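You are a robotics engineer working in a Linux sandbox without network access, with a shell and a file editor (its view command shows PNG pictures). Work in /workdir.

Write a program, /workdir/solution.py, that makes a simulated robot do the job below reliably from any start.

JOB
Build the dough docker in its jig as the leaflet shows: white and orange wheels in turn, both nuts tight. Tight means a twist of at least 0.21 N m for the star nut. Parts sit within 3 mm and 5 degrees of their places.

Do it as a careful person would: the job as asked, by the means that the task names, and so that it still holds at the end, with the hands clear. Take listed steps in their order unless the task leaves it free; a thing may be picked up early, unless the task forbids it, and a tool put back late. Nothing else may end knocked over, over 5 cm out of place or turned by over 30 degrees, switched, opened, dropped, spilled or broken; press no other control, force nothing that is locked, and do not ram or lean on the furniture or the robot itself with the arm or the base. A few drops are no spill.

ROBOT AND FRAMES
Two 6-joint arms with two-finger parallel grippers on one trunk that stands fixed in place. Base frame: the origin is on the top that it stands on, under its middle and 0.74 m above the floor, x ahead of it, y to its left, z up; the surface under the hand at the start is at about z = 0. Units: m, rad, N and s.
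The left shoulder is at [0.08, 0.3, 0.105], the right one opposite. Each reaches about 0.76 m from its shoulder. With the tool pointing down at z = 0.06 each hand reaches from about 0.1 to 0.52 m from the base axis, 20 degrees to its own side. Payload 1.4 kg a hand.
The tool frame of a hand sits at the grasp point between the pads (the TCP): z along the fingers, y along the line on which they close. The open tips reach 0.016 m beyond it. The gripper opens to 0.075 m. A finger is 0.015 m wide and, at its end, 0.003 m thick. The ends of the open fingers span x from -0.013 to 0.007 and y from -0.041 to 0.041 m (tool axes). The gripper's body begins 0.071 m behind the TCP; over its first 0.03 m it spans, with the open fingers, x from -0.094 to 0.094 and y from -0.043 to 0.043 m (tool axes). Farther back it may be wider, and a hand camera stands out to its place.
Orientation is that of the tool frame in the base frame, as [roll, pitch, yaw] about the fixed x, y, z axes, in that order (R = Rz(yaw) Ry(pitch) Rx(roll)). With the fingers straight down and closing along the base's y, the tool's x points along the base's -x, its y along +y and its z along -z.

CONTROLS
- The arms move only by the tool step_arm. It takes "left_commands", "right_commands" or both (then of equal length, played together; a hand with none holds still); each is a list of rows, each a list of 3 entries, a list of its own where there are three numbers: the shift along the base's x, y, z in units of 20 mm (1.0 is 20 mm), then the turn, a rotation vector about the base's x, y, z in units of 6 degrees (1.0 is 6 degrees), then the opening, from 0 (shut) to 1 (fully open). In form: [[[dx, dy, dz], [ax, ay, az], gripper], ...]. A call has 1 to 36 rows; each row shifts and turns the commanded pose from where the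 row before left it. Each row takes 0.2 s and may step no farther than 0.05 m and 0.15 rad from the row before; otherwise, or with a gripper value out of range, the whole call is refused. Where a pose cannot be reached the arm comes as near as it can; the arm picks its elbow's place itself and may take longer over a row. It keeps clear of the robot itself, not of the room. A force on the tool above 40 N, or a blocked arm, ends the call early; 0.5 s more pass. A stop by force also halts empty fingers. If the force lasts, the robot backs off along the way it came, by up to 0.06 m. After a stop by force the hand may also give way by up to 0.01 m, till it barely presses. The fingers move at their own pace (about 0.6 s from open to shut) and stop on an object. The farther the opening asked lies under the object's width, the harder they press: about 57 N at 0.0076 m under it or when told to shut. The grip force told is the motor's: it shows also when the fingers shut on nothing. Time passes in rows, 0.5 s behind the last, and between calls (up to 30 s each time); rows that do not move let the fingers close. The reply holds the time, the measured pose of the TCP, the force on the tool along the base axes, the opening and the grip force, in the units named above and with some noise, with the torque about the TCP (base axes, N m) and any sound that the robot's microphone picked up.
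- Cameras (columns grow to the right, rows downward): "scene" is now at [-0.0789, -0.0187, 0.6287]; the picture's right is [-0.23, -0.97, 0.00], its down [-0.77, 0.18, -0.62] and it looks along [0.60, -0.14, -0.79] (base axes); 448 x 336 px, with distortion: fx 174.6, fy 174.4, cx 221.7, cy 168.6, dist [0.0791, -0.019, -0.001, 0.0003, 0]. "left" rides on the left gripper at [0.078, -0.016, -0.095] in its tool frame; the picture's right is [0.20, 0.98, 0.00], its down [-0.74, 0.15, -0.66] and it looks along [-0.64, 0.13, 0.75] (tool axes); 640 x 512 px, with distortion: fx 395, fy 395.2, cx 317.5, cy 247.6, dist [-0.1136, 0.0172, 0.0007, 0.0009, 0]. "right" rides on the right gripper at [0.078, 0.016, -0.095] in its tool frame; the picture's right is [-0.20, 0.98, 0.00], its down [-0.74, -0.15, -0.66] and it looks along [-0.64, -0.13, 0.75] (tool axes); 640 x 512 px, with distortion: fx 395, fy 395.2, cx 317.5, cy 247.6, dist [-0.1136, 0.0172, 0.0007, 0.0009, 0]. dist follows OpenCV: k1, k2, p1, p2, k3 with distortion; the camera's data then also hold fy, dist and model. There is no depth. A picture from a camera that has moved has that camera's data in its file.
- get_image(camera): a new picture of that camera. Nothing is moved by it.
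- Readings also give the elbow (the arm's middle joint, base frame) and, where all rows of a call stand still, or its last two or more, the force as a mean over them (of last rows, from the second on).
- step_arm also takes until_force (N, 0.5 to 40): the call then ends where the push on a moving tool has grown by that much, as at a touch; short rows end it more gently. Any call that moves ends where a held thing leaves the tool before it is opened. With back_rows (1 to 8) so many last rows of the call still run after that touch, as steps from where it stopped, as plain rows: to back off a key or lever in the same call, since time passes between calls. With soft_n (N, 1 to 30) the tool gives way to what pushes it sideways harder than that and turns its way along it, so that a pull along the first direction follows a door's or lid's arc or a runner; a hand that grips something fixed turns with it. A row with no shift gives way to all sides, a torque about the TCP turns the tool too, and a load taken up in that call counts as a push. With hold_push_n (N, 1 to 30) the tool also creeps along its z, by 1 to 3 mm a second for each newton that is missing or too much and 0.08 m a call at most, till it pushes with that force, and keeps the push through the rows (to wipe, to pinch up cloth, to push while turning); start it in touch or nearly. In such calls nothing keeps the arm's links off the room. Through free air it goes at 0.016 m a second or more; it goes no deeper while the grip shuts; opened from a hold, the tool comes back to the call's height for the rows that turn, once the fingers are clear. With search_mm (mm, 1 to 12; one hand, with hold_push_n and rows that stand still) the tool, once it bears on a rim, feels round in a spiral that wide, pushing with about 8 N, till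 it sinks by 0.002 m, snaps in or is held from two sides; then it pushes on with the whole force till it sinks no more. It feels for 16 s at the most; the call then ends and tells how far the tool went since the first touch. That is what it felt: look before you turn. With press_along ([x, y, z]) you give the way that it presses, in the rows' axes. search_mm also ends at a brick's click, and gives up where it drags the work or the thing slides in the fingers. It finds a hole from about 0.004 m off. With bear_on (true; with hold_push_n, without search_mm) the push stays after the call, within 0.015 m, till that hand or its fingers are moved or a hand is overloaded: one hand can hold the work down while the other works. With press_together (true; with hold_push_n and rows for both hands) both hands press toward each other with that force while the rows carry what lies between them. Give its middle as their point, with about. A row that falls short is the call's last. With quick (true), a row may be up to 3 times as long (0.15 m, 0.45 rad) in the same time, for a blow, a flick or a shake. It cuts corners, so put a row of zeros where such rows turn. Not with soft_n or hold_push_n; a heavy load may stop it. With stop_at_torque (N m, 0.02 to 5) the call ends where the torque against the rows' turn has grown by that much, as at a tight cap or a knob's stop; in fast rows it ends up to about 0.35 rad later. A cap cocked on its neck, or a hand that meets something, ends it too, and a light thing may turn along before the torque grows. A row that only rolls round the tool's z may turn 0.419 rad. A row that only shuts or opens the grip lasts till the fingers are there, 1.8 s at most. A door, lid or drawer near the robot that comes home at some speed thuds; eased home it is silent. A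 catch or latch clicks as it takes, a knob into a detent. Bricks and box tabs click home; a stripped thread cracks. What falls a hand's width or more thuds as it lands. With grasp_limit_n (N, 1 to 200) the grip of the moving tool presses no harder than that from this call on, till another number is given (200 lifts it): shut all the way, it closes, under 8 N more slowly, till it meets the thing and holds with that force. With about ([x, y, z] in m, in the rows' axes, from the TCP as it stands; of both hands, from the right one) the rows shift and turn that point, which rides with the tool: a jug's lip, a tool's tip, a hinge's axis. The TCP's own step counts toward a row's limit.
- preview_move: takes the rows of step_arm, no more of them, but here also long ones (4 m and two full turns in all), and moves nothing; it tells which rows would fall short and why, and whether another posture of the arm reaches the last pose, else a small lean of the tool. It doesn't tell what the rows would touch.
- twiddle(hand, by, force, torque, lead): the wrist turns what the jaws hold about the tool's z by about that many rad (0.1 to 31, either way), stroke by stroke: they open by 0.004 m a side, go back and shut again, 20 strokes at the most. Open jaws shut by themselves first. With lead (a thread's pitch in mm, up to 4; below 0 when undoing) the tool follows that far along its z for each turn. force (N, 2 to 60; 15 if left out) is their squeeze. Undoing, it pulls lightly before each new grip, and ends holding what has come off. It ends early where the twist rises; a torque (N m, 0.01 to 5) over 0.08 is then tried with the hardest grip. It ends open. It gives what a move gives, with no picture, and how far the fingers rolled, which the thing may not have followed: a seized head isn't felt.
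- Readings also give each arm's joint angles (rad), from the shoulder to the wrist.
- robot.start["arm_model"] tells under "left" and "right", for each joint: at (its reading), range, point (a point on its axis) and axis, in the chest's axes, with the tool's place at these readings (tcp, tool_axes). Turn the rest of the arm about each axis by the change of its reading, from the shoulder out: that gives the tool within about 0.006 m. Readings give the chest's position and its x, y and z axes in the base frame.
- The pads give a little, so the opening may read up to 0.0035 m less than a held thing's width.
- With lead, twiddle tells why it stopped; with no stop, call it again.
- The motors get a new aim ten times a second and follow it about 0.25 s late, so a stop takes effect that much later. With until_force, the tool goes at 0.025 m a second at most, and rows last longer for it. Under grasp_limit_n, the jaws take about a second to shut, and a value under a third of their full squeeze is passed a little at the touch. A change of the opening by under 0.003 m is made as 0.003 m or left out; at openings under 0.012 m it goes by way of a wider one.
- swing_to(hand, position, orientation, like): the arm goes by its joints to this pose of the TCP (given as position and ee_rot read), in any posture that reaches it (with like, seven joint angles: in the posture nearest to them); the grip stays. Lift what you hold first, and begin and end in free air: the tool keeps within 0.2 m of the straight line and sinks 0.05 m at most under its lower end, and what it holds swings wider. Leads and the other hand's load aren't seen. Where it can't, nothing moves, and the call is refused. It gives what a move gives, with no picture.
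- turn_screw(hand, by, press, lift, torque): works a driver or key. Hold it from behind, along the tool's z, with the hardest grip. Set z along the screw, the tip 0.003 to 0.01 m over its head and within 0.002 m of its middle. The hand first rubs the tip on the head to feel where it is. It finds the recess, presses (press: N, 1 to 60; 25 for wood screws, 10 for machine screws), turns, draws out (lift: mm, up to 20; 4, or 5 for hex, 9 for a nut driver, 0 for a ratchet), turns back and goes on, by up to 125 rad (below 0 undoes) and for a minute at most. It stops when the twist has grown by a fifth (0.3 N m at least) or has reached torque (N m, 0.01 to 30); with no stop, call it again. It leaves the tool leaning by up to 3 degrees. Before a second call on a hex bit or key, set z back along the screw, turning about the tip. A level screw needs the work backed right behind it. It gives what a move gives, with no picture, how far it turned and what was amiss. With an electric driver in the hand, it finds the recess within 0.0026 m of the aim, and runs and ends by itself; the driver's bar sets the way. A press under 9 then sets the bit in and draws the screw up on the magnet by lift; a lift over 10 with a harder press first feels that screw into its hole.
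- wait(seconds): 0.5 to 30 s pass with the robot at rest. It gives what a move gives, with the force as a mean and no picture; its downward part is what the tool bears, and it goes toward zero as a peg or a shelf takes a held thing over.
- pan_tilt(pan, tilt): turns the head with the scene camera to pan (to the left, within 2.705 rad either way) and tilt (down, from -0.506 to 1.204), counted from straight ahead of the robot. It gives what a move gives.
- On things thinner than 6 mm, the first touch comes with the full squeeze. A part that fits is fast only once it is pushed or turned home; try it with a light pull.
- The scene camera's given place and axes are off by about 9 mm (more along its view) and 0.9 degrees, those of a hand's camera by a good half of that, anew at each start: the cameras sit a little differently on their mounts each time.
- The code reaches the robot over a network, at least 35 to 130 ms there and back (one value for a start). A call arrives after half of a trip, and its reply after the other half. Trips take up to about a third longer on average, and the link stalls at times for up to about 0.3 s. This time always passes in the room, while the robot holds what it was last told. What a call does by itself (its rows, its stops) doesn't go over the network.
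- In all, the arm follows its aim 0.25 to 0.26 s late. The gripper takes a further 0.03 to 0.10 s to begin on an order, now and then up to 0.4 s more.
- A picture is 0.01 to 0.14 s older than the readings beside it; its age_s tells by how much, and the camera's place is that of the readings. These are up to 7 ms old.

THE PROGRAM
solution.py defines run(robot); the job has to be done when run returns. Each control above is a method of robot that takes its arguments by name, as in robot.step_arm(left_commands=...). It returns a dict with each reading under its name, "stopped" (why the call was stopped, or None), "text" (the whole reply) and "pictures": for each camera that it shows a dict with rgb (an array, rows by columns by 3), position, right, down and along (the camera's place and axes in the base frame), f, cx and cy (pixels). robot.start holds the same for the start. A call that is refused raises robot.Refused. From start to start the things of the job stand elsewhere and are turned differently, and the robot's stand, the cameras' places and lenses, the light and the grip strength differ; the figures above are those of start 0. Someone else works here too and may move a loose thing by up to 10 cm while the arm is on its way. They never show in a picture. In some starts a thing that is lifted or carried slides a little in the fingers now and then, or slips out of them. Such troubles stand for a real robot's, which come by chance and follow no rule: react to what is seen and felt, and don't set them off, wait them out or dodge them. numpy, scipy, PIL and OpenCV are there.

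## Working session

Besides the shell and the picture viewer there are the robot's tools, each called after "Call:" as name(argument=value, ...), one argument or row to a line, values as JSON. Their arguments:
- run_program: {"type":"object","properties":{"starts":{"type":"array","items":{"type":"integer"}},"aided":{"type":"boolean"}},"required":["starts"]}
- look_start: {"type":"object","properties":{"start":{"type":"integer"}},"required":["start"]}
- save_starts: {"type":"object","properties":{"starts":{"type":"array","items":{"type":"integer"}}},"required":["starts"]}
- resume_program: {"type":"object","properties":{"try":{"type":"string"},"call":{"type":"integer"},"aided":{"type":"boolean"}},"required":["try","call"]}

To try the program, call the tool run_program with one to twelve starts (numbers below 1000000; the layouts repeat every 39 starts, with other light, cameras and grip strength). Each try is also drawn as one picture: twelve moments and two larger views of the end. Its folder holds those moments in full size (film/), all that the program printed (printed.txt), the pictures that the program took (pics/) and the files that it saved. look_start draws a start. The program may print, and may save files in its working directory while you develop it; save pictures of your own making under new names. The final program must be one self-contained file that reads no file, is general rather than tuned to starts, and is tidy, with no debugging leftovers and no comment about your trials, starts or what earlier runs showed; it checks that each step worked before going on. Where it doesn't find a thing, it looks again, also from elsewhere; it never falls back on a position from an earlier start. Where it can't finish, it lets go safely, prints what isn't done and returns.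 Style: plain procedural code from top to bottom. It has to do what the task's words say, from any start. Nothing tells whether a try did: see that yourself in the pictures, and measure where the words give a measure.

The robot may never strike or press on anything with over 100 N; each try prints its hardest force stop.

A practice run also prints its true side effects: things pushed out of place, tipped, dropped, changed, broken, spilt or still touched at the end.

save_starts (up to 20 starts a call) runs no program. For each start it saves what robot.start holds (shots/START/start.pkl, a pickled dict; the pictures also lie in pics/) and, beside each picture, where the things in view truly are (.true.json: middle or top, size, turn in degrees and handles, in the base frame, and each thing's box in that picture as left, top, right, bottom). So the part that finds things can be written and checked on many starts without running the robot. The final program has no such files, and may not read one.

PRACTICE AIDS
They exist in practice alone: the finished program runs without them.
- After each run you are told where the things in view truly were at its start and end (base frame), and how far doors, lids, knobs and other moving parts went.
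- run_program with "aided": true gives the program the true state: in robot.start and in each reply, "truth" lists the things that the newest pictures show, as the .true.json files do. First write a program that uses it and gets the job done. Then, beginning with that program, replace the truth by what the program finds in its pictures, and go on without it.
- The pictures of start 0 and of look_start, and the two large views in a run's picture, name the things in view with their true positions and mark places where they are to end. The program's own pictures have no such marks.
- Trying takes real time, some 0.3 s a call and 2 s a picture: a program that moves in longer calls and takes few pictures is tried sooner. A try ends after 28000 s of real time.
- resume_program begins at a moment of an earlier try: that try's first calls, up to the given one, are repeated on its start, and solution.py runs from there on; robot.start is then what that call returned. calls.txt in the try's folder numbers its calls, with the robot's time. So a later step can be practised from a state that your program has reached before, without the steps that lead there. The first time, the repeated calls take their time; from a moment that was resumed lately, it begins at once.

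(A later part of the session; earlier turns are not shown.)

```bash
cd /workdir && cat src/j_seat.py src/k_nut.py src/l_run.py; cat dev/h.py dev/x_quick.py dev/x_all.py
```

```text
# ---------------------------------------------------------------- putting parts in their places

BOLT_TIP = 0.15 * Z
NUT_CATCHES = 0.0077  # how far over its seat a nut sinks onto the thread


def seat_bolt(robot, hand, seat):
    """Leans the bolt so that a corner of its head dips into the pocket, slides that corner home and rights the bolt."""
    bolt, pocket = ARM[hand]["held"], seat
    corner = -np.sign(bolt["in hand"][0, :3] + 0.3 * bolt["in hand"][1, :3]) * [1, 1, 0] / np.sqrt(2)

    def leaning(shift, height, lean):
        return carrying(hand, pocket @ pose(shift * corner + height * Z, rotmat(lean * DEG * np.cross(Z, corner))))

    def head():
        return difference(pocket, held_pose(hand))[:3]

    for start in (-0.0035, -0.005, -0.002, -0.0035, -0.0065):
        slide(robot, hand, leaning(start, 0.016, 8), 0.004, free=True)
        view = look(robot, hand)
        if not locate_in_hand(view):
            return False
        spread = np.diag([0.001] * 3 + [0.004] * 3)
        jig = refine(view, SHAPES["jig"], WORLD["jig"], WORLD["jig"], spread, in_the_way(view, ["jig"]), 5)
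        if jig and jig["score"] > 0.6:
            pocket = pose(apply(jig["pose"] @ inverse(WORLD["jig"]), seat[:3, 3]), seat[:3, :3])
        print("pocket", jig and jig["score"], mm(seat, pocket))  # DEV
        point = bolt["in hand"][:3, 3]
        settle(robot, hand, leaning(start, 0.0115, 8), point, (0.7, 0.7, 1), 3)
        print("  over", head() * 1000, corner)  # DEV
        slide(robot, hand, leaning(start, 0.0075, 8), 0.002)
        print("  touch", head() * 1000, feel(hand))  # DEV
        for push in (0.8, 1.4, 2.0, 2.8):
            if head()[2] < 0.005 or head() @ corner > 0.004 or not holding(hand):
                break
            way = pocket[:3, :3] @ (0.005 * corner - head() * [1, 1, 0])
            press(robot, hand, leaning(0.001, head()[2] - 0.0005, 8), point, push * way / np.linalg.norm(way) - 2 * Z)
            print("  pushed", push, head() * 1000, feel(hand))  # DEV
        if not holding(hand):
            return False
        if head()[2] < 0.0065:
            press(robot, hand, leaning(0, 0, 0), point, -2 * Z)
            print("bolt in", mm(pocket, held_pose(hand)), feel(hand))  # DEV
            if head()[2] < 0.004:
                return holding(hand)
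        lift(robot, hand, 0.014 - head()[2])
    return False


def sight_line(view, bolt, radius):
    """A list of the camera's place and the direction in which it sees a bolt's tip; empty if it does not."""
    fit, eye = fit_thread(view, bolt, radius), view["camera"][:3, 3]
    ray = fit and apply(fit["pose"], BOLT_TIP) - eye
    return [(eye, ray / np.linalg.norm(ray))] if fit else []


def meeting_point(lines, guess, spread):
    """The point nearest to lines of sight and to a guess, which is good to `spread` along x, y and z."""
    normal, pull = np.diag(np.array(spread) ** -2.0), np.zeros(3)
    for eye, ray in lines:
        across = (np.eye(3) - np.outer(ray, ray)) / 0.0004 ** 2
        normal, pull = normal + across, pull + across @ (eye - guess)
    return guess + np.linalg.solve(normal, pull)


def bolts_for(kind, seat):
    """The seated bolts that pass through a part at this seat."""
    reach = 0.035 if kind == "side arm" else 0.015
    return [bolt for bolt in seated("bolt") if np.linalg.norm(bolt["seat"][:2, 3] - seat[:2, 3]) < reach]


def on_tips(seat, tips):
    """The seat, lifted to the tips of its bolts and shifted and turned to where they are."""
    span = (tips[0] - tips[-1]) @ seat[:3, :3]
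    return pose(tips.mean(0), seat[:3, :3] @ turn(Z, np.arctan(span[1] / (span[0] + 1e-9))))


def thread_on(robot, hand, seat, drop):
    """Sets a part on the tips of its bolts and takes it down them, to `drop` above its seat.

    The camera tells least about the distance to a tip, so further tries aim nearer and farther.
    """
    thing = ARM[hand]["held"]
    bolts = bolts_for(thing["kind"], seat)
    tips = np.array([apply(bolt["pose"], BOLT_TIP) for bolt in bolts])
    for attempt, farther in enumerate((0, 0.002, -0.002, 0.004, -0.004)):
        slide(robot, hand, carrying(hand, raised(on_tips(seat, tips), 0.015)), 0.004, free=True)
        view = look(robot, hand)
        if not locate_in_hand(view):
            return False
        spread = (0.003, 0.003, 0.0003) if attempt else (0.001, 0.001, 0.001)
        shifts = [meeting_point(lines, tip, spread) - tip
                  for bolt, tip in zip(bolts, tips) for lines in [sight_line(view, bolt, 0.008)] if lines]
        print("tips", np.array(shifts) * 1000)  # DEV
        tips = tips + (shifts or 0)
        entry = pose(farther * turn(Z, azimuth_of(view["tool"])) @ X) @ on_tips(seat, tips)
        slide(robot, hand, carrying(hand, raised(entry, 0.005)), 0.003, free=True)
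        settle(robot, hand, carrying(hand, raised(entry, 0.003)), thing["in hand"][:3, 3], (0.6, 0.6, 1.2), 4)
        print("over", mm(entry, held_pose(hand)))  # DEV
        slide(robot, hand, carrying(hand, raised(entry, -0.007)), 0.002)
        if not holding(hand):
            return False
        print("entered", mm(entry, held_pose(hand)), feel(hand))  # DEV
        if held_pose(hand)[2, 3] < entry[2, 3] - 0.0038:
            if thing["kind"] != "nut":
                slide(robot, hand, carrying(hand, raised(seat, drop)), 0.005)
            return holding(hand)
        lift(robot, hand, 0.008)
    return False


def mount_part(robot, hand, seat):
    """Carries the held part to its seat and lets go of it there."""
    thing, choice = ARM[hand]["held"], choose_turn(hand, seat)
    if choice is None:
        return
    kind, (seat, drop) = thing["kind"], choice
    if travel(robot, hand, backward(hand, carrying(hand, raised(seat, entry_height(kind, seat) + 0.016)))):
        if seat_bolt(robot, hand, seat) if kind == "bolt" else thread_on(robot, hand, seat, drop):
            let_go(robot, hand, raised(seat, NUT_CATCHES * (kind == "nut")), BOLT_TOP)


def views_of_stack(robot, hand, points, count):
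    """Yields pictures of these points from different sides."""
    options, rays = postures_seeing(hand, points, 0.17, 0.27, 0.02), []
    if len(options):
        lines = points.mean(0) - (forward(hand, options) @ mount(hand))[:, :3, 3]
        lines /= np.linalg.norm(lines, axis=1)[:, None]
    for _ in range(count * (len(options) > 0)):
        alike = np.max([np.abs(lines[:, 2] + 0.7)] + [np.abs(lines @ ray) for ray in rays], axis=0)
        best = (alike + 0.08 * np.linalg.norm(options - joints(hand), axis=1)).argmin()
        rays.append(lines[best])
        if travel(robot, hand, options[best]):
            yield look(robot, hand)


def inspect(robot, hand, thing, seat):
    """Whether a part is seen at its seat. It also finds where the bolts' tips now are."""
    kind, seen = thing["kind"], False
    bolts = seated("bolt") + [thing] * (kind == "bolt")
    thing["pose"] = spun(seat, (heading(thing["pose"]) - heading(seat)) * (kind in ("wheel", "nut")))
    tips = [apply(bolt.get("seat", seat), BOLT_TIP) for bolt in bolts]
    points = np.vstack(tips + [apply(seat, box((-0.025, 0.025), (-0.025, 0.025), [0.015 if kind != "bolt" else 0.14]))])
    lines = [[] for _ in bolts]
    for number, view in enumerate(views_of_stack(robot, hand, points, 4)):
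        for bolt, own in zip(bolts, lines):
            own += sight_line(view, bolt, 0.01)
        if kind == "bolt":
            miss = meeting_point(lines[-1], tips[-1], (0.01, 0.01, 0.01)) - tips[-1]
            seen = len(lines[-1]) > 1 and abs(miss[2]) < 0.004 and np.linalg.norm(miss) < 0.008
            print("inspect bolt", len(lines[-1]), miss * 1000)  # DEV
        else:
            yaws = np.array(LOOKS[kind][2] if kind in ("wheel", "nut") else (-3, 0, 3)) * DEG
            fit = fit_near(view, kind, thing["colour"], thing["pose"], 0.005, yaws, standing(0.002, 0.03),
                           in_the_way(view, [thing]))
            print("inspect", kind, fit and (round(float(fit["score"]), 2), mm(seat, fit["pose"])))  # DEV
            if fit and (np.abs(fit["pose"][:3, 3] - seat[:3, 3]) < [0.007, 0.007, 0.005]).all():
                thing["pose"], seen = fit["pose"], True
        if seen and number > 0:
            break
    for bolt, own, tip in zip(bolts, lines, tips):
        lean = (meeting_point(own, tip, (0.004, 0.004, 0.002)) - tip) / BOLT_TIP[2]
        print("lean", len(own), lean * 150)  # DEV
        bolt["pose"] = pose(tip - BOLT_TIP, rotmat(np.cross(Z, lean)) @ bolt.get("seat", seat)[:3, :3])
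    return seen


# ---------------------------------------------------------------- tightening the nuts
# The wrist cannot point straight down at this height, so the tilted hand swings round the bolt.

STROKE, PITCH = 120 * DEG, 0.00125
TIGHT = 0.37  # N m over the wrist's own friction


def plan_strokes(nut):
    """The hand, its pose on the nut and the azimuth from which a stroke goes best."""
    azimuths, options = np.arange(36) * 10 * DEG, []
    for hand in WORLD["hands"]:
        for hold in holds_of([0], (22, 18, 26, 30), GRIPS["nut"]["spots"])[0]:
            tools = pose(nut["seat"][:3, 3], turn(Z, azimuths)) @ hold
            margin, room = columns(hand, tools, np.array([[0, NUT_CATCHES, 0.035]]), opening("nut"), [nut])
            cost = strain(margin.min(1), np.minimum(room.min(1) + 0.005, 0.008))
            cost = np.max([np.roll(cost, i) for i in range(13)], axis=0)
            options.append((cost.min() + 0.02 * len(options), hand, hold, azimuths[cost.argmin()]))
    return min(options, key=lambda option: option[0])


def swing(robot, hand, hold, start, end, centre, sink=0.0):
    """Swings the hand round the vertical through a point. It gives the twist that is then felt, clockwise."""
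    share = np.linspace(0, 1, int(abs(end - start) / 0.14) + 2)[1:]
    poses = pose(centre - np.outer(share, sink * Z), turn(Z, start + share * (end - start)))
    follow(robot, hand, backward(hand, poses @ hold))
    return ARM[hand]["reply"][hand + "_moment"][2]


def tighten(robot, nut, height):
    """Runs a nut down from this height over its seat with a grip that slips, then twists it tight with a firm one."""
    cost, hand, hold, first = plan_strokes(nut)
    centre, last = nut["seat"][:3, 3] + height * Z, first - STROKE
    print("strokes", cost, hand, first / DEG, np.arcsin(hold[2, 0]) / -DEG)  # DEV
    if not np.isfinite(cost):
        return False
    set_grip(robot, hand, 0.044)
    start = pose(centre, turn(Z, first)) @ hold
    if not travel(robot, hand, backward(hand, raised(start, 0.035 - height))) or not slide(robot, hand, start):
        return False
    stops = np.linspace(first, last, 5)
    friction = np.mean([swing(robot, hand, hold, a, b, centre) for a, b in zip(stops, stops[1:])])
    azimuth, flat, stiff, tight = last, heading(nut["pose"]) + 30 * DEG, height == 0, False
    for _ in range(40):
        if stiff:
            nut["pose"][:3, 3] = centre
            fit = fit_near(look(robot, hand), "nut", "black", nut["pose"], 0.005, np.arange(0, 60, 10) * DEG,
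                           standing(0.002, 0.02), [])
            print("nut", fit and (fit["score"], mm(nut["seat"], fit["pose"])))  # DEV
            flat = heading(fit["pose"]) + 30 * DEG if fit else flat
        aligned = first - (first - flat + 1e-6) % (60 * DEG)
        swing(robot, hand, hold, azimuth, aligned, centre)
        if set_grip(robot, hand, 0, 200 if stiff else 14) < 0.02:
            break
        if stiff:
            for azimuth in np.arange(aligned, last, -4 * DEG)[1:]:
                twist = swing(robot, hand, hold, azimuth + 4 * DEG, azimuth, centre) - friction
                print("  firm %.0f %.2f" % (azimuth / DEG, twist), ARM[hand]["width"])  # DEV
                tight = twist > TIGHT
                if tight:
                    break
        else:
            azimuth, twist = last, swing(robot, hand, hold, aligned, last, centre, 0.0015) - friction
            print("stroke %.2f" % twist, "%.2f" % friction, ARM[hand]["width"], ARM[hand]["reply"][hand + "_finger_force"])  # DEV
        set_grip(robot, hand, 0.044)
        if tight:
            break
        centre[2] = max(centre[2] - PITCH * (aligned - azimuth) / (2 * np.pi), nut["seat"][2, 3])
        flat, stiff = azimuth, twist > 0.12
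    set_grip(robot, hand, 0.044)
    lift(robot, hand, 0.035)
    return tight and inspect(robot, hand, nut, nut["seat"])


# ---------------------------------------------------------------- the job

AWKWARD = 15  # a flat part that costs more than this to take is first moved aside


def put_back(robot):
    for hand in HANDS:
        if holding(hand):
            put_down(robot, hand, ARM[hand]["held"]["pose"])


def clear_way(robot):
    """Moves aside the parts that would be hard to take once the docker stands in the jig."""
    for kind, colour in KINDS:
        for thing in loose(kind, colour):
            if cost_beside_stack(thing) > AWKWARD and not move_aside(robot, thing):
                put_back(robot)


def add_part(robot, step, attempt):
    """Takes a part, puts it in its seat and looks whether it is there."""
    kind, colour, seat = *step[:2], seat_of(step)
    for may_move in (True, False):
        options = [(*choose_grip(thing, seat, attempt), thing) for thing in loose(kind, colour)]
        cost, hand, hold, thing = min(options, key=lambda option: option[0], default=(np.inf, None, None, None))
        if not may_move or cost < 2 * AWKWARD or thing is None or "slot" in thing:
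            break
        if not move_aside(robot, thing):
            put_back(robot)
    print("STEP", kind, colour, attempt, "cost %.1f" % cost, hand, hand and (azimuth_of(hold) // DEG, np.arcsin(np.linalg.norm(hold[:2, 2])) // DEG))  # DEV
    if not np.isfinite(cost) or not take(robot, hand, thing, hold):
        return False
    mount_part(robot, hand, seat)
    if holding(hand) or not inspect(robot, hand, thing, raised(seat, NUT_CATCHES * (kind == "nut"))):
        return False
    thing["seat"] = seat
    return True


def build(robot, first=0):
    """Gives the number of steps that are done."""
    for number, step in list(enumerate(STEPS))[first:]:
        checkpoint(number)  # DEV
        for attempt in range(3):
            if add_part(robot, step, attempt):
                break
            put_back(robot)
            if any(map(holding, HANDS)):
                return number
            look_around(robot, 0.07 * attempt)
        else:
            return number
        if step[0] == "nut":
            nut = min(seated("nut"), key=lambda nut: np.linalg.norm(nut["seat"] - seat_of(step)))
            checkpoint(number)  # DEV
            if not tighten(robot, nut, NUT_CATCHES):
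                return number
    return len(STEPS)


def run(robot):
    survey(robot)
    vs_truth(); show_cal()  # DEV
    clear_way(robot)
    done = build(robot)
    if done == len(STEPS):
        print(tighten(robot, min(seated("nut"), key=lambda nut: np.linalg.norm(nut["seat"] - seat_of(STEPS[-2]))), 0))
    for hand in WORLD["hands"]:
        park(robot, hand)
    say("done", done)  # DEV

# ======== dev harness
import pickle,time,traceback,builtins,sys,os
np.set_printoptions(precision=2,suppress=True,linewidth=200)
DEV={'calls':0,'truth':{},'pics':[],'t':0.,'out':open('log.txt','w'),'stops':0}
def print(*a,**k): builtins.print('[%d %.0fs]'%(DEV['calls'],DEV['t']),*a,file=DEV['out'],flush=True,**k)
say=builtins.print
class Proxy:
    def __init__(s,r): s.r=r; s.start=r.start; s.Refused=r.Refused
    def __getattr__(s,n):
        def call(**k):
            DEV['calls']+=1
            r=getattr(s.r,n)(**k)
            DEV['t']=r.get('time_s',DEV['t']); DEV['last']=r
            if r.get('truth'): DEV['truth']=r['truth']
            for line in r['text'].split('\n'):
                if any(w in line.lower() for w in('sound','heard','thud','click','slip','left the','crack')): print('!!',line[:200])
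            if r.get('stopped'): print('!! stopped',r['stopped'])
            return r
        return call
_make_view=make_view
def make_view(hand,picture):
    v=_make_view(hand,picture); v['fits']=[]
    d=dict(call=DEV['calls'],hand=hand,slack=v['slack'],width=v['width'],truth=DEV['truth'],errors=ERRORS[hand].copy(),tag=DEV.get('tag',''))
    os.makedirs('p',exist_ok=True); pickle.dump(dict(d,pic=dict(picture)),open('p/%04d.pkl'%DEV['calls'],'wb')); DEV['pics'].append(dict(d,fits=v['fits'])); return v
_refine=refine
def refine(view,model,*a,**k):
    f=_refine(view,model,*a,**k)
    if f and 'fits' in view: view['fits'].append([np.float32(x) for x in f['debug'][:4]]); del view['fits'][:-12]
    return f
def light(v): return {k:x for k,x in v.items() if k not in('colours','rgb','fits')}
def checkpoint(extra=None):
    arm={h:{k:(x if k!='reply' else {a:b for a,b in x.items() if a!='pictures'}) for k,x in dict(a,errors=ERRORS[h]).items()} for h,a in ARM.items()}
    WORLD["rack"]=IN_RACK; pickle.dump((arm,WORLD,[light(v) for v in VIEWS],DEV['calls'],extra),open('ck_%d.pkl'%DEV['calls'],'wb')); print('checkpoint')
def restore(path):
    arm,w,vs,DEV['calls'],extra=pickle.load(open(path,'rb'))
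    for h in HANDS: ARM[h].clear(); ARM[h].update(arm[h]); e=ARM[h].pop('errors'); ERRORS[h][:]=0; ERRORS[h][:len(e)]=e
    WORLD.update(w); IN_RACK[:]=w.get("rack",[]); VIEWS[:]=vs; return extra
def dump():
    for p in DEV['pics']:
        s=1.5; im=cv2.resize(np.asarray(pickle.load(open('p/%04d.pkl'%p['call'],'rb'))['pic']['rgb']),None,fx=s,fy=s,interpolation=cv2.INTER_CUBIC)
        for f in p.pop('fits')[-12:]:
            if f is None: continue
            for u,n,d,c in zip(*f):
                x,y=((u+0.5)*s-0.5).round().astype(int)
                if 0<=x<im.shape[1] and 0<=y<im.shape[0]: im[y,x]=(0,255,0) if abs(d)<0.7 and c>0.4 else (255,0,0) if c>0.4 else (255,255,0)
        im=np.ascontiguousarray(im[::-1,::-1,::-1]); cv2.putText(im,'%d %s %s'%(p['call'],p['hand'][0],p['tag']),(5,im.shape[0]-8),0,0.8,(255,255,255),2)
        cv2.imwrite('v_%04d.jpg'%p['call'],im,[1,93,cv2.IMWRITE_JPEG_SAMPLING_FACTOR,cv2.IMWRITE_JPEG_SAMPLING_FACTOR_444])
def mm(t,o): return difference(t,o)*np.r_[[1000]*3,[1/DEG]*3]
def show_cal():
    sd=np.sqrt(np.diag(np.linalg.inv(WORLD['normal'])))
    for i,h in enumerate(HANDS):
        e=ERRORS[h]; s=sd[30*i:30*i+30].reshape(5,6); print(h,'off',e[0]/DEG,s[0]/DEG,'flex',e[1]/DEG,'bl',e[2]/DEG,'mount',e[3,:3]*1000,s[3,:3]*1000,e[3,3:]/DEG,'foot',e[4,:3]*1000,e[4,3:5]/DEG)
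    print('jig',WORLD['jig'][:2,3]*1000,heading(WORLD['jig'])/DEG,np.array([s['surprise'] for v in VIEWS for s in v['sightings'] if s['of jig']]).round())
def vs_truth():
    T={}
    for p in DEV['pics']:
        for t in p['truth'] or []: T[tuple(t['centre'])]=t
    if not T: return
    C=np.array(list(T))
    for k in WORLD['things']:
        c=apply(k['pose'],SHAPES[k['kind']]['middle']); i=np.linalg.norm(C-c,axis=1).argmin(); print('   ',k['kind'],k['colour'],C[i]*1000,(c-C[i])*1000)
job=run
def main(robot): job(robot)
def run(robot):
    t=time.time()
    try: main(Proxy(robot))
    except Exception: e=traceback.format_exc(); print(e); say(e[-600:])
    checkpoint(); dump(); say('calls',DEV['calls'],'sim %.0f real %.0f cpu %.0f'%(DEV['t'],time.time()-t,time.process_time()),'MB',__import__('resource').getrusage(0).ru_maxrss//1024)
LAGS=[]
_play=play
def play(robot,hand,commands):
    m0=ARM[hand]['motors'].copy(); ok=_play(robot,hand,commands)
    if ok: LAGS.append((DEV['calls'],hand,m0,np.array(commands),backward(hand,read_pose(ARM[hand]['reply'],hand),as_read=True),np.r_[ARM[hand]['reply'][hand+'_contact_force'],ARM[hand]['reply'][hand+'_moment']]))
    return ok
_dump=dump
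def dump(): _dump(); pickle.dump(LAGS,open('lags.pkl','wb'))
def truth(name): return [(np.array(t['centre'])*1000,t['yaw'],t['tilt']) for t in DEV['truth'] or [] if name in t['name']]
def things(kind): return [t for t in WORLD['things'] if t['kind']==kind]
def feel(h): r=ARM[h]['reply']; return np.r_[r[h+'_contact_force'],r[h+'_moment']]
def aim_error(robot,h,bolts):
    if not robot.start.get('truth') and not DEV['truth']: return ''
    look(robot,h); p=held_pose(h); k=ARM[h]['held']['kind']; c=apply(p,SHAPES[k]['middle'])
    T=[t for t in DEV['truth'] or [] if k in t['name']]; B=[t for t in DEV['truth'] or [] if 'long bolt' in t['name']]
    if not T or not B: return 'no truth'
    t=min(T,key=lambda t:np.linalg.norm(t['centre']-c)); off=(c-p[:3,3])[:2]
    B=[min(B,key=lambda t:np.linalg.norm(t['centre'][:2]-b['seat'][:2,3])) for b in bolts]
    e=(np.array(t['centre'][:2])-off-np.mean([b['centre'][:2] for b in B],0))@turn(Z,azimuth_of(tool_pose(h)))[:2,:2]
    return 'true along/across',e*1000,'z',(t['centre'][2]-c[2])*1000//0.1/10
def tighten(robot,nut,height): return True
_travel=travel
def travel(robot,hand,goal):
    ok=_travel(robot,hand,goal)
    if not ok: print('NO ROUTE',hand,joints(hand),goal,traceback.extract_stack()[-2].name)
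    return ok
_look_around=look_around
def look_around(robot,shift):
    print('look around'); checkpoint(); _look_around(robot,shift); print('  found',len(WORLD['things']))
```

```bash
cd /workdir && ls runs | tr '\n' ' '; echo; cat dev/lg.sh; for r in runs/023_*; do echo "== $r"; grep -E "STEP|inspect|look around|found|slipped|!!|NO ROUTE" $r/log.txt | sed -E 's/array\(//g; s/np.float64//g; s/  +/ /g' | cut -c1-60 | awk '{printf "%s | ", $0} END {print ""}' | sed -E 's/\[[0-9]+ [0-9]+s\]//g' | cut -c1-1500; done | head -60
```

```text
002_start1 004_start3 005_start3 006_start3 007_start3 008_start3 009_start0 009_start33 009_start34 009_start5 010_start33 010_start34 011_start33 012_start33 013_start33 014_start33 015_start33 016_start33 017_start33 018_start33 019_start33 020_start33 021_start33 022_start33 022_start34 023_start39 023_start40 023_start41 023_start42 023_start43 023_start44 023_start45 023_start46 023_start47 023_start48 023_start49 023_start50 024_start34 025_start2 old7 
#!/bin/bash
# lg.sh run [from to]: compact log
cd /workdir; awk -v a=${2:-0} -v b=${3:-99999} '{n=substr($1,2)+0; if(n>=a&&n<=b)print}' runs/$1/log.txt | grep -v -e '\]     ' -e ' off \[' -e checkpoint -e '\] lean' | sed -e 's/np.float..(//g; s/array(//g; s/  */ /g; s/\[ /[/g; s/ \]/]/g; s/\([0-9]\.[0-9][0-9]\)[0-9]*/\1/g; s/ [0-9]*s\]/]/' | cut -c1-${W:-150}
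== runs/023_start39
 STEP bolt None 0 cost 0.7 right ((-0.0), (16.0)) |  inspect bolt 1 [-0.71 -0.34 -0.17] |  inspect bolt 2 [-0.43 -1.13 0.62] |  STEP bolt None 0 cost 0.6 right ((-31.0), (16.0)) |  inspect bolt 1 [ 0.77 -0.28 0.14] |  inspect bolt 2 [-0.1 -1.45 1.13] |  STEP side arm blue 0 cost 4.8 right ((179.0), (24 |  inspect side arm (0.92, [ 0.09, 0.13, 0.71, 1.6 , |  inspect side arm (0.78, [-0.77, -0.95, 2.23, -0.3 |  STEP wheel white 0 cost 2.6 right ((35.0), (27.0) |  inspect wheel (0.95, [-1.43, -0.88, 0.87, 0.3 , 0 |  inspect wheel (0.96, [-1.32, 1.66, 2.59, 0.71, 0. |  STEP wheel orange 0 cost 1.4 right ((-37.0), (27. |  inspect wheel (0.83, [-0.63, 0.59, -0.87, -0.29,  |  inspect wheel (0.84, [-1.13, 0.43, 1.29, 0. , -0. |  STEP wheel white 0 cost 0.7 right ((-0.0), (27.0) |  inspect wheel (0.83, [ 0.72, -2.29, -0.16, 0.47,  |  inspect wheel (0.91, [-0.35, 1.3 , 2.17, 0.25, -0 |  !! heard: thud |  !! heard: thud |  STEP wheel orange 0 cost 0.8 left ((35.0), (27.0) |  look around |  found 12 |  STEP wheel orange 1 cost inf None None |  look around |  found 12 |  STEP wheel orange 2 cost inf None None |  look around |  found 12 | 
== runs/023_start40
 STEP bolt None 0 cost 0.9 right ((14.0), (16.0)) |  inspect bolt 1 [0.3 0.89 0.62] |  inspect bolt 2 [-0.37 0.33 0.62] |  STEP bolt None 0 cost 0.7 right ((44.0), (16.0)) |  inspect bolt 1 [0.73 0.64 0.28] |  inspect bolt 2 [ 0.68 -1.03 1.45] |  STEP side arm blue 0 cost 5.0 right ((-0.0), (29. |  !! heard: thud |  inspect side arm (0.91, [ 0.64, -0.07, 1.36, 1.33 |  inspect side arm (0.88, [-0.56, -0.78, 1.29, -0.2 |  STEP wheel white 0 cost 2.7 right ((35.0), (34.0) |  look around |  found 13 |  STEP wheel white 1 cost 2.6 left ((-37.0), (22.0) |  inspect wheel (0.96, [ -0.45, 0.65, 0.89, 0.08, 0 |  inspect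 wheel (0.9, [ -1.63, -0.29, 0.05, -0.37,  |  STEP wheel orange 0 cost 1.4 left ((-73.0), (27.0 |  inspect wheel (0.77, [-0.53, 0.28, -0.33, 0.48, - |  inspect wheel (0.86, [-0.57, 0.84, 0.82, -0.45, 0 |  STEP wheel white 0 cost 0.7 left ((-0.0), (27.0)) |  inspect wheel (0.79, [ -0.59, 0.54, -0.03, -0.06, |  inspect wheel (0.9, [ 0.26, 1.63, 1.2 , 0.19, -0. |  STEP wheel orange 0 cost 0.7 left ((35.0), (22.0) |  inspect wheel (0.88, [ -0.1 , 0.2 , 0.03, -0.19, |  inspect wheel (0.86, [ 0.27, 1.12, 0.61, -0.03,  |  STEP wheel white 0 cost 0.5 left ((-0.0), (22.0) |  inspect wheel (0.78, [ 0.09, 0.52, 0.22, -0.15,  |  inspect wheel (0.83, [ 0.71, 1.4 , 0.4 , 0.53, 0 |  STEP handle blue 0 cost 2.2 left ((-91.0), (49.0 |  inspect handle (0.89, [ 0.07, -0.17, 0.89, -1.5  |  inspect handle (0.86, [-2.19, 0.41, 1.12, 0.56,  |  STEP side arm blue 0 cost 3.8 left ((-0.0), (36. |
== runs/023_start41
 STEP bolt None 0 cost 0.9 left ((-31.0), (16.0)) |  inspect bolt 1 [-0.41 0.77 -0.28] |  inspect bolt 2 [-1.58 0.37 1.73] |  STEP bolt None 0 cost 0.8 left ((-46.0), (16.0)) |  inspect bolt 1 [-0.79 1.85 -0.34] |  inspect bolt 2 [-1.09 1.34 -0.61] |  STEP side arm blue 0 cost 4.7 left ((-0.0), (24.0 |  look around |  found 12 |  STEP side arm blue 1 cost 5.0 left ((-0.0), (24.0 |  look around |  found 13 |  STEP side arm blue 2 cost 5.0 left ((-0.0), (29.0 |  inspect side arm (0.89, [-0.83, 2.1 , 0.02, 0. ,  |  inspect side arm (0.91, [ 0.37, -0.09, 0.96, -0.2 |  STEP wheel white 0 cost 2.5 left ((-37.0), (27.0) |  inspect wheel (0.96, [-0.6 , -0.19, 1.39, 0.18, 0 |  inspect wheel (0.93, [-1.94, 1.23, 0.19, -0.27, - |  STEP wheel orange 0 cost 1.4 left ((35.0), (27.0) |  inspect wheel (0.84, [-0.19, 2.88, -1.24, 0.07, 0 |  inspect wheel None |  STEP wheel white 0 cost 1.2 left ((35.0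), (34.0)) |  inspect wheel (0.85, [ 0.08, 0.82, 0.85, 0.01, 0 |  inspect wheel (0.86, [ 0.45, -0.23, 0.76, 0.1 ,  |  STEP wheel orange 0 cost 0.6 left ((-37.0), (27. |  inspect wheel (0.86, [-0.82, 0.74, 0.02, -0.15,  |  inspect wheel (0.87, [-2.19, 2.01, -0.33, 0.58,  |  STEP wheel white 0 cost inf None None |  look around |  found 12 |  STEP wheel white 1 cost inf None None |  look around |  found 12 |  STEP wheel white 2 cost inf None None |  look around |  found 12 | 
== runs/023_start42
 STEP bolt None 0 cost 1.2 right ((59.0), (20.0)) |  inspect bolt 1 [ 0.31 -0.16 0.37] |  inspect bolt 2 [ 0.18 -0.46 0.31] |  STEP bolt None 0 cost 1.0 right ((44.0), (16.0)) |  inspect bolt 1 [0.13 0.84 0.75] |  inspect bolt 2 [ 0.08 -0.6 1.76] |  STEP side arm blue 0 cost 5.2 right ((179.0), (36 |  look around |  found 13 |  STEP side arm blue 1 cost 5.2 left ((179.0), (24. |  look around |  found 13 |  STEP side arm blue 2 cost 5.5 left ((179.0), (36. |  inspect side arm (0.87, [ 0.36, 2.06, 1.85, -1.48 |  inspect side arm (0.78, [-0.66, 1.41, 1.71, -0.69 |  STEP wheel white 0 cost 2.5 left ((-73.0), (27.0) |  inspect wheel (0.94, [ 2.5 , 2.44, 1.87, -0.37,  |  inspect wheel None |  STEP wheel orange 0 cost 1.4 left ((-37.0), (27. |  inspect wheel (0.77, [ 0.6 , -0.76, -1.01, 0.29, |  inspect wheel None |  STEP wheel white 0 cost 0.7 left ((-144.0), (27. |  inspect wheel (0.79, [ 1.66, 2.48, 1.34, -0.1 ,  |  inspect wheel (0.84, [ -0.38, 1.68, 1.14, 0.1 ,  |  STEP wheel orange 0 cost 0.5 left ((-73.0), (22. |  inspect wheel (0.84, [ 0.37, 1.36, -0.74, -0.08, |  inspect wheel (0.8, [-0.12, 0.86, 0.13, -0.59, 0 |  STEP wheel white 0 cost 0.7 left ((-73.0), (27.0 |  inspect wheel (0.84, [ 1.28, 1.94, 0.86, -0.28,  |  inspect wheel (0.81, [-0.96, 0.19, 1.85, -0.08,  |  STEP handle blue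 0 cost 2.6 left ((-76.0), (50.0 |  look around |  found 13 |  STEP handle blue 1 cost 2.9 left ((-76.0), (50.0 |  look around |  found 13 |  STEP handle blue 2 cost 2.3 right ((75.0), (45.0 |  
== runs/023_start43
 STEP bolt None 0 cost 0.8 left ((-76.0), (16.0)) |  look around |  found 13 |  STEP bolt None 1 cost 1.3 left ((-31.0), (16.0)) |  look around |  found 13 |  STEP bolt None 2 cost 1.3 left ((-31.0), (16.0)) |  look around |  found 13 | 
== runs/023_start44
 STEP bolt None 0 cost 0.8 left ((-15.0), (16.0)) |  inspect bolt 1 [ 0.2 0.39 -0.1 ] |  inspect bolt 2 [-0.49 0.84 0.59] |  STEP bolt None 0 cost 0.7 left ((-46.0), (16.0)) |  inspect bolt 1 [-0.29 -0.42 0.32] |  inspect bolt 2 [-0.22 -0.65 0.08] |  STEP side arm blue 0 cost 4.7 left ((-0.0), (24.0 |  inspect side arm (0.89, [ 2.62, 0.03, 0.09, -0.81 |  inspect side arm (0.85, [ 1.1 , -0.32, 0.36, -0.8 |  STEP wheel white 0 cost 2.1 left ((-37.0), (27.0) |  inspect wheel (0.89, [-0.36, -0.55, 1.34, -0.43,  |  inspect wheel (0.9, [-0.3 , -0.76, 1.43, -0.47, 0 |  STEP wheel orange 0 cost 1.3 left ((35.0), (22.0) |  inspect wheel (0.85, [ 0.14, 0.6 , 0.26, -0.14, - |  inspect wheel (0.81, [ -0.83, 0.73, 0. , -0.04, - |  STEP wheel white 0 cost 0.7 left ((-0.0), (22.0)) |  inspect wheel (0.86, [ 0.32, 0. , 0.87, -0.2 , -0 |  inspect wheel (0.82, [ 0.33, -0.42, 0.13, -0.02,  |  STEP wheel orange 0 cost 0.6 left ((-0.0), (22.0) |  inspect wheel (0.84, [ 0.11, -0.39, 0.45, 0.03, - |  inspect wheel (0.85, [-1.16, 1.26, -0.04, -0.03,  |  STEP wheel white 0 cost 0.6 left ((-37.0), (22.0) |  inspect wheel (0.78, [-0.53, -0.45, 1.35, -0.11,  |  inspect wheel (0.75, [-0.39, -0.78, 0.41, 0.31, - |  STEP handle blue 0 cost 1.3 left ((-0.0), (29.0)) |  inspect handle (0.83, [-0.44, -0.27, 0.93, 0.72,  |  inspect handle (0.77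, [-0.52, -1.2 , -0.09, -1. , |  STEP side arm blue 0 cost inf None None |  look around |  found 13 |  STEP side arm blue 1 cost 2.4 left ((-0.0), (36.0 |  inspect side 
== runs/023_start45
 STEP bolt None 0 cost 0.7 left ((-76.0), (16.0)) |  look around |  found 13 |  STEP bolt None 1 cost 1.3 left ((-91.0), (16.0)) |  look around |  found 13 |  STEP bolt None 2 cost 1.3 left ((-31.0), (16.0)) |  look around |  found 13 | 
== runs/023_start46
 STEP bolt None 0 cost 1.1 left ((-15.0), (16.0)) |  inspect bolt 1 [0.38 0.46 0. ] |  inspect bolt 1 [0.38 0.46 0. ] |  inspect bolt 2 [-0.03 -0.05 -3.18] |  STEP bolt None 0 cost 1.8 left ((-15.0), (20.0)) |  look around |  found 13 |  STEP bolt None 1 cost 2.4 left ((-0.0), (20.0)) |  look around |  found 13 |  STEP bolt None 2 cost 2.7 left ((-31.0), (16.0)) |  look around |  found 13 | 
== runs/023_start47
 STEP bolt None 0 cost 0.8 left ((-76.0), (16.0)) |  look around |  found 13 |  STEP bolt None 1 cost 1.4 left ((-60.0), (16.0)) |  look around |  found 13 |  STEP bolt None 2 cost 1.4 left ((-31.0), (16.0)) |  look around |  found 13 | 
== runs/023_start48
 STEP bolt None 0 cost 0.8 left ((-76.0), (16.0)) |  look around |  found 13 |  STEP bolt None 1 cost 1.3 left ((-31.0), (16.0)) |  look around |  found 13 |  STEP bolt None 2 cost 1.3 left ((-31.0), (16.0)) |  look around |  found 13 | 
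== runs/023_start49
 STEP bolt None 0 cost 1.0 right ((-0.0), (16.0)) |  look around |  found 13 |  STEP bolt None 1 cost 1.5 right ((-0.0), (20.0)) |  look around |  found 13 |  STEP bolt None 2 cost 1.4 right ((14.0), (16.0)) |  look around |  found 13 | 
== runs/023_start50
 STEP bolt None 0 cost 1.0 right ((29.0), (16.0)) |  inspect bolt 1 [ 0.26 -0.76 -0.83] |  inspect bolt 2 [ 0.89 -1.92 0.52] |  STEP bolt None 0 cost 0.8 right ((44.0), (16.0)) |  inspect bolt 1 [ 0.4 -0.16 -0.33] |  inspect bolt 2 [ 0.88 -1.2 0.77] |  STEP side arm blue 0 cost 5.1 right ((179.0), (36 |  look around |  found 13 |  STEP side arm blue 1 cost 5.2 left ((-0.0), (24.0 |  !! heard: thud |  inspect side arm (0.93, [ 0.38, 0.46, 0.6 , -1.59 |  inspect side arm (0.89, [-1.45, 1.72, 1.31, -0.57 |  STEP wheel white 0 cost 2.5 left ((-37.0), (27.0) |  inspect wheel (0.92, [ 1.22, 0.98, 1.51, -0.24, - |  inspect wheel (0.98, [0.36, 1.52, 2.06, 0.47, 0.3 |  STEP wheel orange 0 cost 1.4 left ((-37.0), (27.0 |  inspect wheel (0.83, [-0.16, -0.98, -0.68, 0.33,  |  inspect wheel (0.88, [-0.82, 2.05, -0.42, -0.2 ,  |  STEP wheel white 0 cost 0.7 left ((35.0), (22.0)) |  inspect wheel (0.74, [ 0.75, 1.38, 1.11, -0.13, - |  inspect wheel (0.86, [ -0.69, 1.49, 0.96, 0.05, 0 |  STEP wheel orange 0 cost 0.5 left ((-0.0), (22.0) |  inspect wheel (0.86, [ 1.83, 1.55, -0.22, -0.2 ,  |  inspect wheel (0.8, [ 0.25, 1.21, -0.42, -0.27, - |  STEP wheel white 0 cost 0.6 left ((35.0), (22.0)) |  inspect wheel (0.76, [ 1.51, 2.43, 0.1 , -0.26,  |  inspect wheel (0.78, [ -1.01, 1.25, 1.07, 0.23,  |  STEP handle blue 0 cost 1.7 left ((-91.0), (49.0 |  inspect handle (0.89, [-0.17, 0.7 , 0.38, -1.25, |  inspect handle (0.73, [-4.6 , -1.57, 3.29, -0.47 |  STEP side arm blue 0 cost 1.2 right ((-0.
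```

```bash
cd /workdir && for r in 43 45 48 49; do echo "== $r"; W=120 dev/lg.sh 023_start$r | grep -v "jig \[" | head -14; done
```

```text
== 43
[63] STEP bolt None 0 cost 0.8 left (-76.0), 16.0))
[66] located bolt None
[66] look around
[93] found 13
[93] STEP bolt None 1 cost 1.3 left (-31.0), 16.0))
[97] located bolt None
[97] look around
[124] found 13
[124] STEP bolt None 2 cost 1.3 left (-31.0), 16.0))
[128] located bolt None
[128] look around
[155] found 13
== 45
[65] STEP bolt None 0 cost 0.7 left (-76.0), 16.0))
[68] located bolt None
[68] look around
[95] found 13
[95] STEP bolt None 1 cost 1.3 left (-91.0), 16.0))
[99] located bolt None
[99] look around
[126] found 13
[126] STEP bolt None 2 cost 1.3 left (-31.0), 16.0))
[129] located bolt None
[129] look around
[156] found 13
== 48
[63] STEP bolt None 0 cost 0.8 left (-76.0), 16.0))
[66] located bolt None
[66] look around
[93] found 13
[93] STEP bolt None 1 cost 1.3 left (-31.0), 16.0))
[97] located bolt None
[97] look around
[124] found 13
[124] STEP bolt None 2 cost 1.3 left (-31.0), 16.0))
[128] located bolt None
[128] look around
[155] found 13
== 49
[117] STEP bolt None 0 cost 1.0 right (-0.0), 16.0))
[121] located bolt (0.6, [0.01, 0.04, 0.29, -1.64, 1.5 , -0.]))
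[124] at grip [0.58 0.42 0.17 -0.02 -0.07 0.46]
[127] in hand 0.54 0.56 [-8.98 3.27 1.37 0.35 4.35 -10.]
[130] in hand 0.33 0.59 [-20.34 -5.27 5.33 -1.9 10.82 3.74]
[130] pocket 0.89 [1.45 0.8 0.69 0. 0. 0.]
[133] over [-9.23 3.61 18.09] [0.71 -0.71 0.]
[134] touch [-8.45 3.35 18.02] [-2.9 -1.6 7.6 -0.08 0.5 0.02]
[135] pushed 0.8 [-3.35 1.09 18.17] [-5.2 -0.1 3. 0.13 0.23 -0.08]
[136] pushed 1.4 [-0.09 0.73 18.03] [-4.6 -0.4 1.4 0.09 0.29 -0.03]
[137] pushed 2.0 [-0.43 -0.23 17.87] [1.5 2.6 5.2 0.07 0.22 -0.05]
[138] pushed 2.8 [11.51 -3.99 17.6] [-2.5 0.3 -0.3 0.1 0.13 -0.02]
[141] in hand 0.81 0.81 [-8.19 0.01 0.02 0.06 4.83 0.11]
[141] pocket 0.82 [-0.23 0.44 0.24 0. 0. 0.]
```

```bash
cd /workdir && diff src_023/i_take.py src/i_take.py; diff src_023/j_seat.py src/j_seat.py; diff src_023/h_grip.py src/h_grip.py; cat dev/ld.py; ls dev | tr '\n' ' '
```

```text
76,80d75
< def use_only(robot, hand):
<     """Gets the other arm out of the way."""
<     return all(park(robot, other) for other in WORLD["hands"] if other != hand)
< 
< 
89,90d83
<     if not use_only(robot, hand):
<         return False
151c151,152
<     free = (gaps > 0.05) & (cv2.erode(WORLD["bare"].astype(np.uint8), np.ones((11, 11)))[cell_of(spots)] > 0)
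---
>     safe = cv2.erode(WORLD["bare"].astype(np.uint8), np.ones((9, 9))) * area_between(WORLD["places"], 0)
>     free = (gaps > 0.05) & (safe[cell_of(spots)] > 0)
import sys,pickle,time,glob
for f in sorted(glob.glob('/workdir/src/*.py')): exec(compile(open(f).read(),f,'exec'))
np.set_printoptions(precision=2,suppress=True,linewidth=200)
def views(run):
    V=[]
    for h in HANDS: ARM[h].pop('table',None); ERRORS[h][:]=0
    for l in pickle.load(open(f'/workdir/runs/{run}/log.pkl','rb')):
        a=ARM[l['hand']]; a['slack']=l['slack']; a['width']=l['width']; v=make_view(l['hand'],l['pic']); v['log']=l; V.append(v)
    return V
def pic(run,call):
    p=pickle.load(open(f'/workdir/runs/{run}/p/%04d.pkl'%call,'rb')); h=p['hand']; a=ARM[h]; a['slack']=p['slack']; a['width']=p['width']; ERRORS[h][:]=p['errors']
    v=make_view(h,p['pic']); v['log']=p; return v
def calls_with_pics(run,a=0,b=99999): return [n for n in sorted(int(f[-8:-4]) for f in glob.glob(f'/workdir/runs/{run}/p/*.pkl')) if a<=n<=b]
def wr(n,im): cv2.imwrite(n,np.ascontiguousarray(im[:,:,::-1]))
def grid(ims,c):
    ims=list(ims)
    while len(ims)%c: ims.append(np.zeros_like(ims[0]))
    return np.vstack([np.hstack(ims[i:i+c]) for i in range(0,len(ims),c)])
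def overlay(rgb,fits,s=2):
    im=cv2.resize(rgb,None,fx=s,fy=s,interpolation=cv2.INTER_CUBIC)
    for f in fits:
        for u,n,d,c,e in zip(*f['debug']):
            p=tuple(((u+0.5)*s-0.5).round().astype(int)); cv2.circle(im,p,int(s>2),(0,255,0) if abs(d)<0.7 and c>0.4 else (255,0,0) if c>0.4 else (255,255,0),-1) if s>2 else cv2.rectangle(im,p,(p[0]+1,p[1]+1),(0,255,0) if abs(d)<0.7 and c>0.4 else (255,0,0) if c>0.4 else (255,255,0),-1)
    return im
PAL=np.array([(200,200,120),(255,255,255),(255,120,0),(0,60,255),(0,0,0),(120,50,50),(180,130,40)],np.uint8)
def plot(series,W=320,H=260,title='',xl=None,yl=None):
    """series: list of (x,y,rgb)"""
    im=np.full((H,W,3),255,np.uint8); xs=np.concatenate([np.atleast_1d(s[0]) for s in series]); ys=np.concatenate([np.atleast_1d(s[1]) for s in series])
    xl=xl or (np.nanmin(xs),np.nanmax(xs)+1e-9); yl=yl or (np.nanmin(ys),np.nanmax(ys)+1e-9)
    P=lambda x,y:(int(35+(x-xl[0])/(xl[1]-xl[0])*(W-45)),int(H-20-(y-yl[0])/(yl[1]-yl[0])*(H-35)))
    for k,l in enumerate((xl,yl)):
        st=10**np.floor(np.log10((l[1]-l[0])/3)); st*=min((1,2,5,10),key=lambda m:abs((l[1]-l[0])/st/m-5))
        for t in np.arange(np.ceil(l[0]/st),l[1]/st+1e-9)*st:
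            a,b=(P(t,yl[0]),P(t,yl[1])) if k==0 else (P(xl[0],t),P(xl[1],t)); cv2.line(im,a,b,(215,215,215)); cv2.putText(im,'%g'%round(t,6),(a[0]-8,H-5) if k==0 else (1,a[1]+4),0,0.36,(0,0,0))
    for x,y,c in series:
        for a,b in zip(np.atleast_1d(x),np.atleast_1d(y)):
            if np.isfinite(a+b): cv2.circle(im,P(a,b),2,c,-1)
    cv2.putText(im,title,(40,11),0,0.42,(0,0,0)); return im
def load_run(run,ck,keep=lambda p:True):
    arm,w,vs,_,_=pickle.load(open(f'/workdir/runs/{run}/ck_{ck}.pkl','rb')); WORLD.update(w); VIEWS[:]=vs; V=[]
    for h in HANDS: ARM[h].clear(); ARM[h].update(arm[h]); e=ARM[h].pop('errors'); ERRORS[h][:]=0; ERRORS[h][:len(e)]=e
    for p in pickle.load(open(f'/workdir/runs/{run}/log.pkl','rb')):
        if keep(p):
            a=ARM[p['hand']]; a['slack']=p['slack']; a['width']=p['width']; v=make_view(p['hand'],p['pic']); v['log']=p; V.append(v)
    return V
def mm(t,o): return difference(t,o)*np.r_[[1000]*3,[1/DEG]*3]
def show_cal():
    sd=np.sqrt(np.diag(np.linalg.inv(WORLD['normal'])))
    for i,h in enumerate(HANDS):
        if not ERRORS[h].any(): continue
        e=ERRORS[h]; s=sd[30*i:30*i+30].reshape(5,6); print(h,'off',e[0]/DEG,s[0]/DEG,'flex',e[1]/DEG,'bl',e[2]/DEG,'mount',e[3,:3]*1000,s[3,:3]*1000,e[3,3:]/DEG,'foot',e[4,:3]*1000,e[4,3:5]/DEG)
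    print('jig',WORLD['jig'][:2,3]*1000,heading(WORLD['jig'])/DEG,np.array([s.get('surprise',-1) for v in VIEWS for s in v['sightings'] if s['of jig']]).round())
def load_ck(run,ck):
    arm,w,vs,_,x=pickle.load(open(f'/workdir/runs/{run}/ck_{ck}.pkl','rb')); WORLD.update(w); VIEWS[:]=vs
    for h in HANDS: ARM[h].clear(); ARM[h].update(arm[h]); ERRORS[h][:]=ARM[h].pop('errors')
    return x
NOTES.md ba1.py ba2.py ba3.py ba4.py dims.py ed.py gen1.py h.py kin.py lay.py layouts.pkl ld.py lg.sh lib0.py lib1.py m.png m2.png meas.py meas2.py mk.sh mont.py moved.py obs3.pkl old7b.pkl ov.py ov0.png ov1.png poses.txt see.sh sightings.pkl sightings_lin.pkl sightings_new.pkl sightings_old.pkl t1.py t10.py t11.py t12.py t13.py t14.py t15.py t16.py t17.py t18.py t19.py t2.py t20.py t21.py t22.py t23.py t24.py t25.py t26.py t27.py t28.py t29.py t3.py t30.py t31.py t32.py t33.py t34.py t35.py t36.py t37.py t38.py t39.py t4.py t40.py t41.py t42.py t43.py t44.py t45.py t46.py t47.py t48.py t49.py t5.py t50.py t51.py t52.py t53.py t54.py t55.py t56.py t57.py t58.py t6.py t7.py t8.py t9.py tab.py v_lin.py vis.py why.py x_all.py x_arm.py x_bolt.py x_bolt2.py x_cal.py x_ctl.py x_fric.py x_n.py x_n2.py x_n3.py x_prev.py x_prev2.py x_quick.py x_s.py x_survey.py zoom.py 
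```

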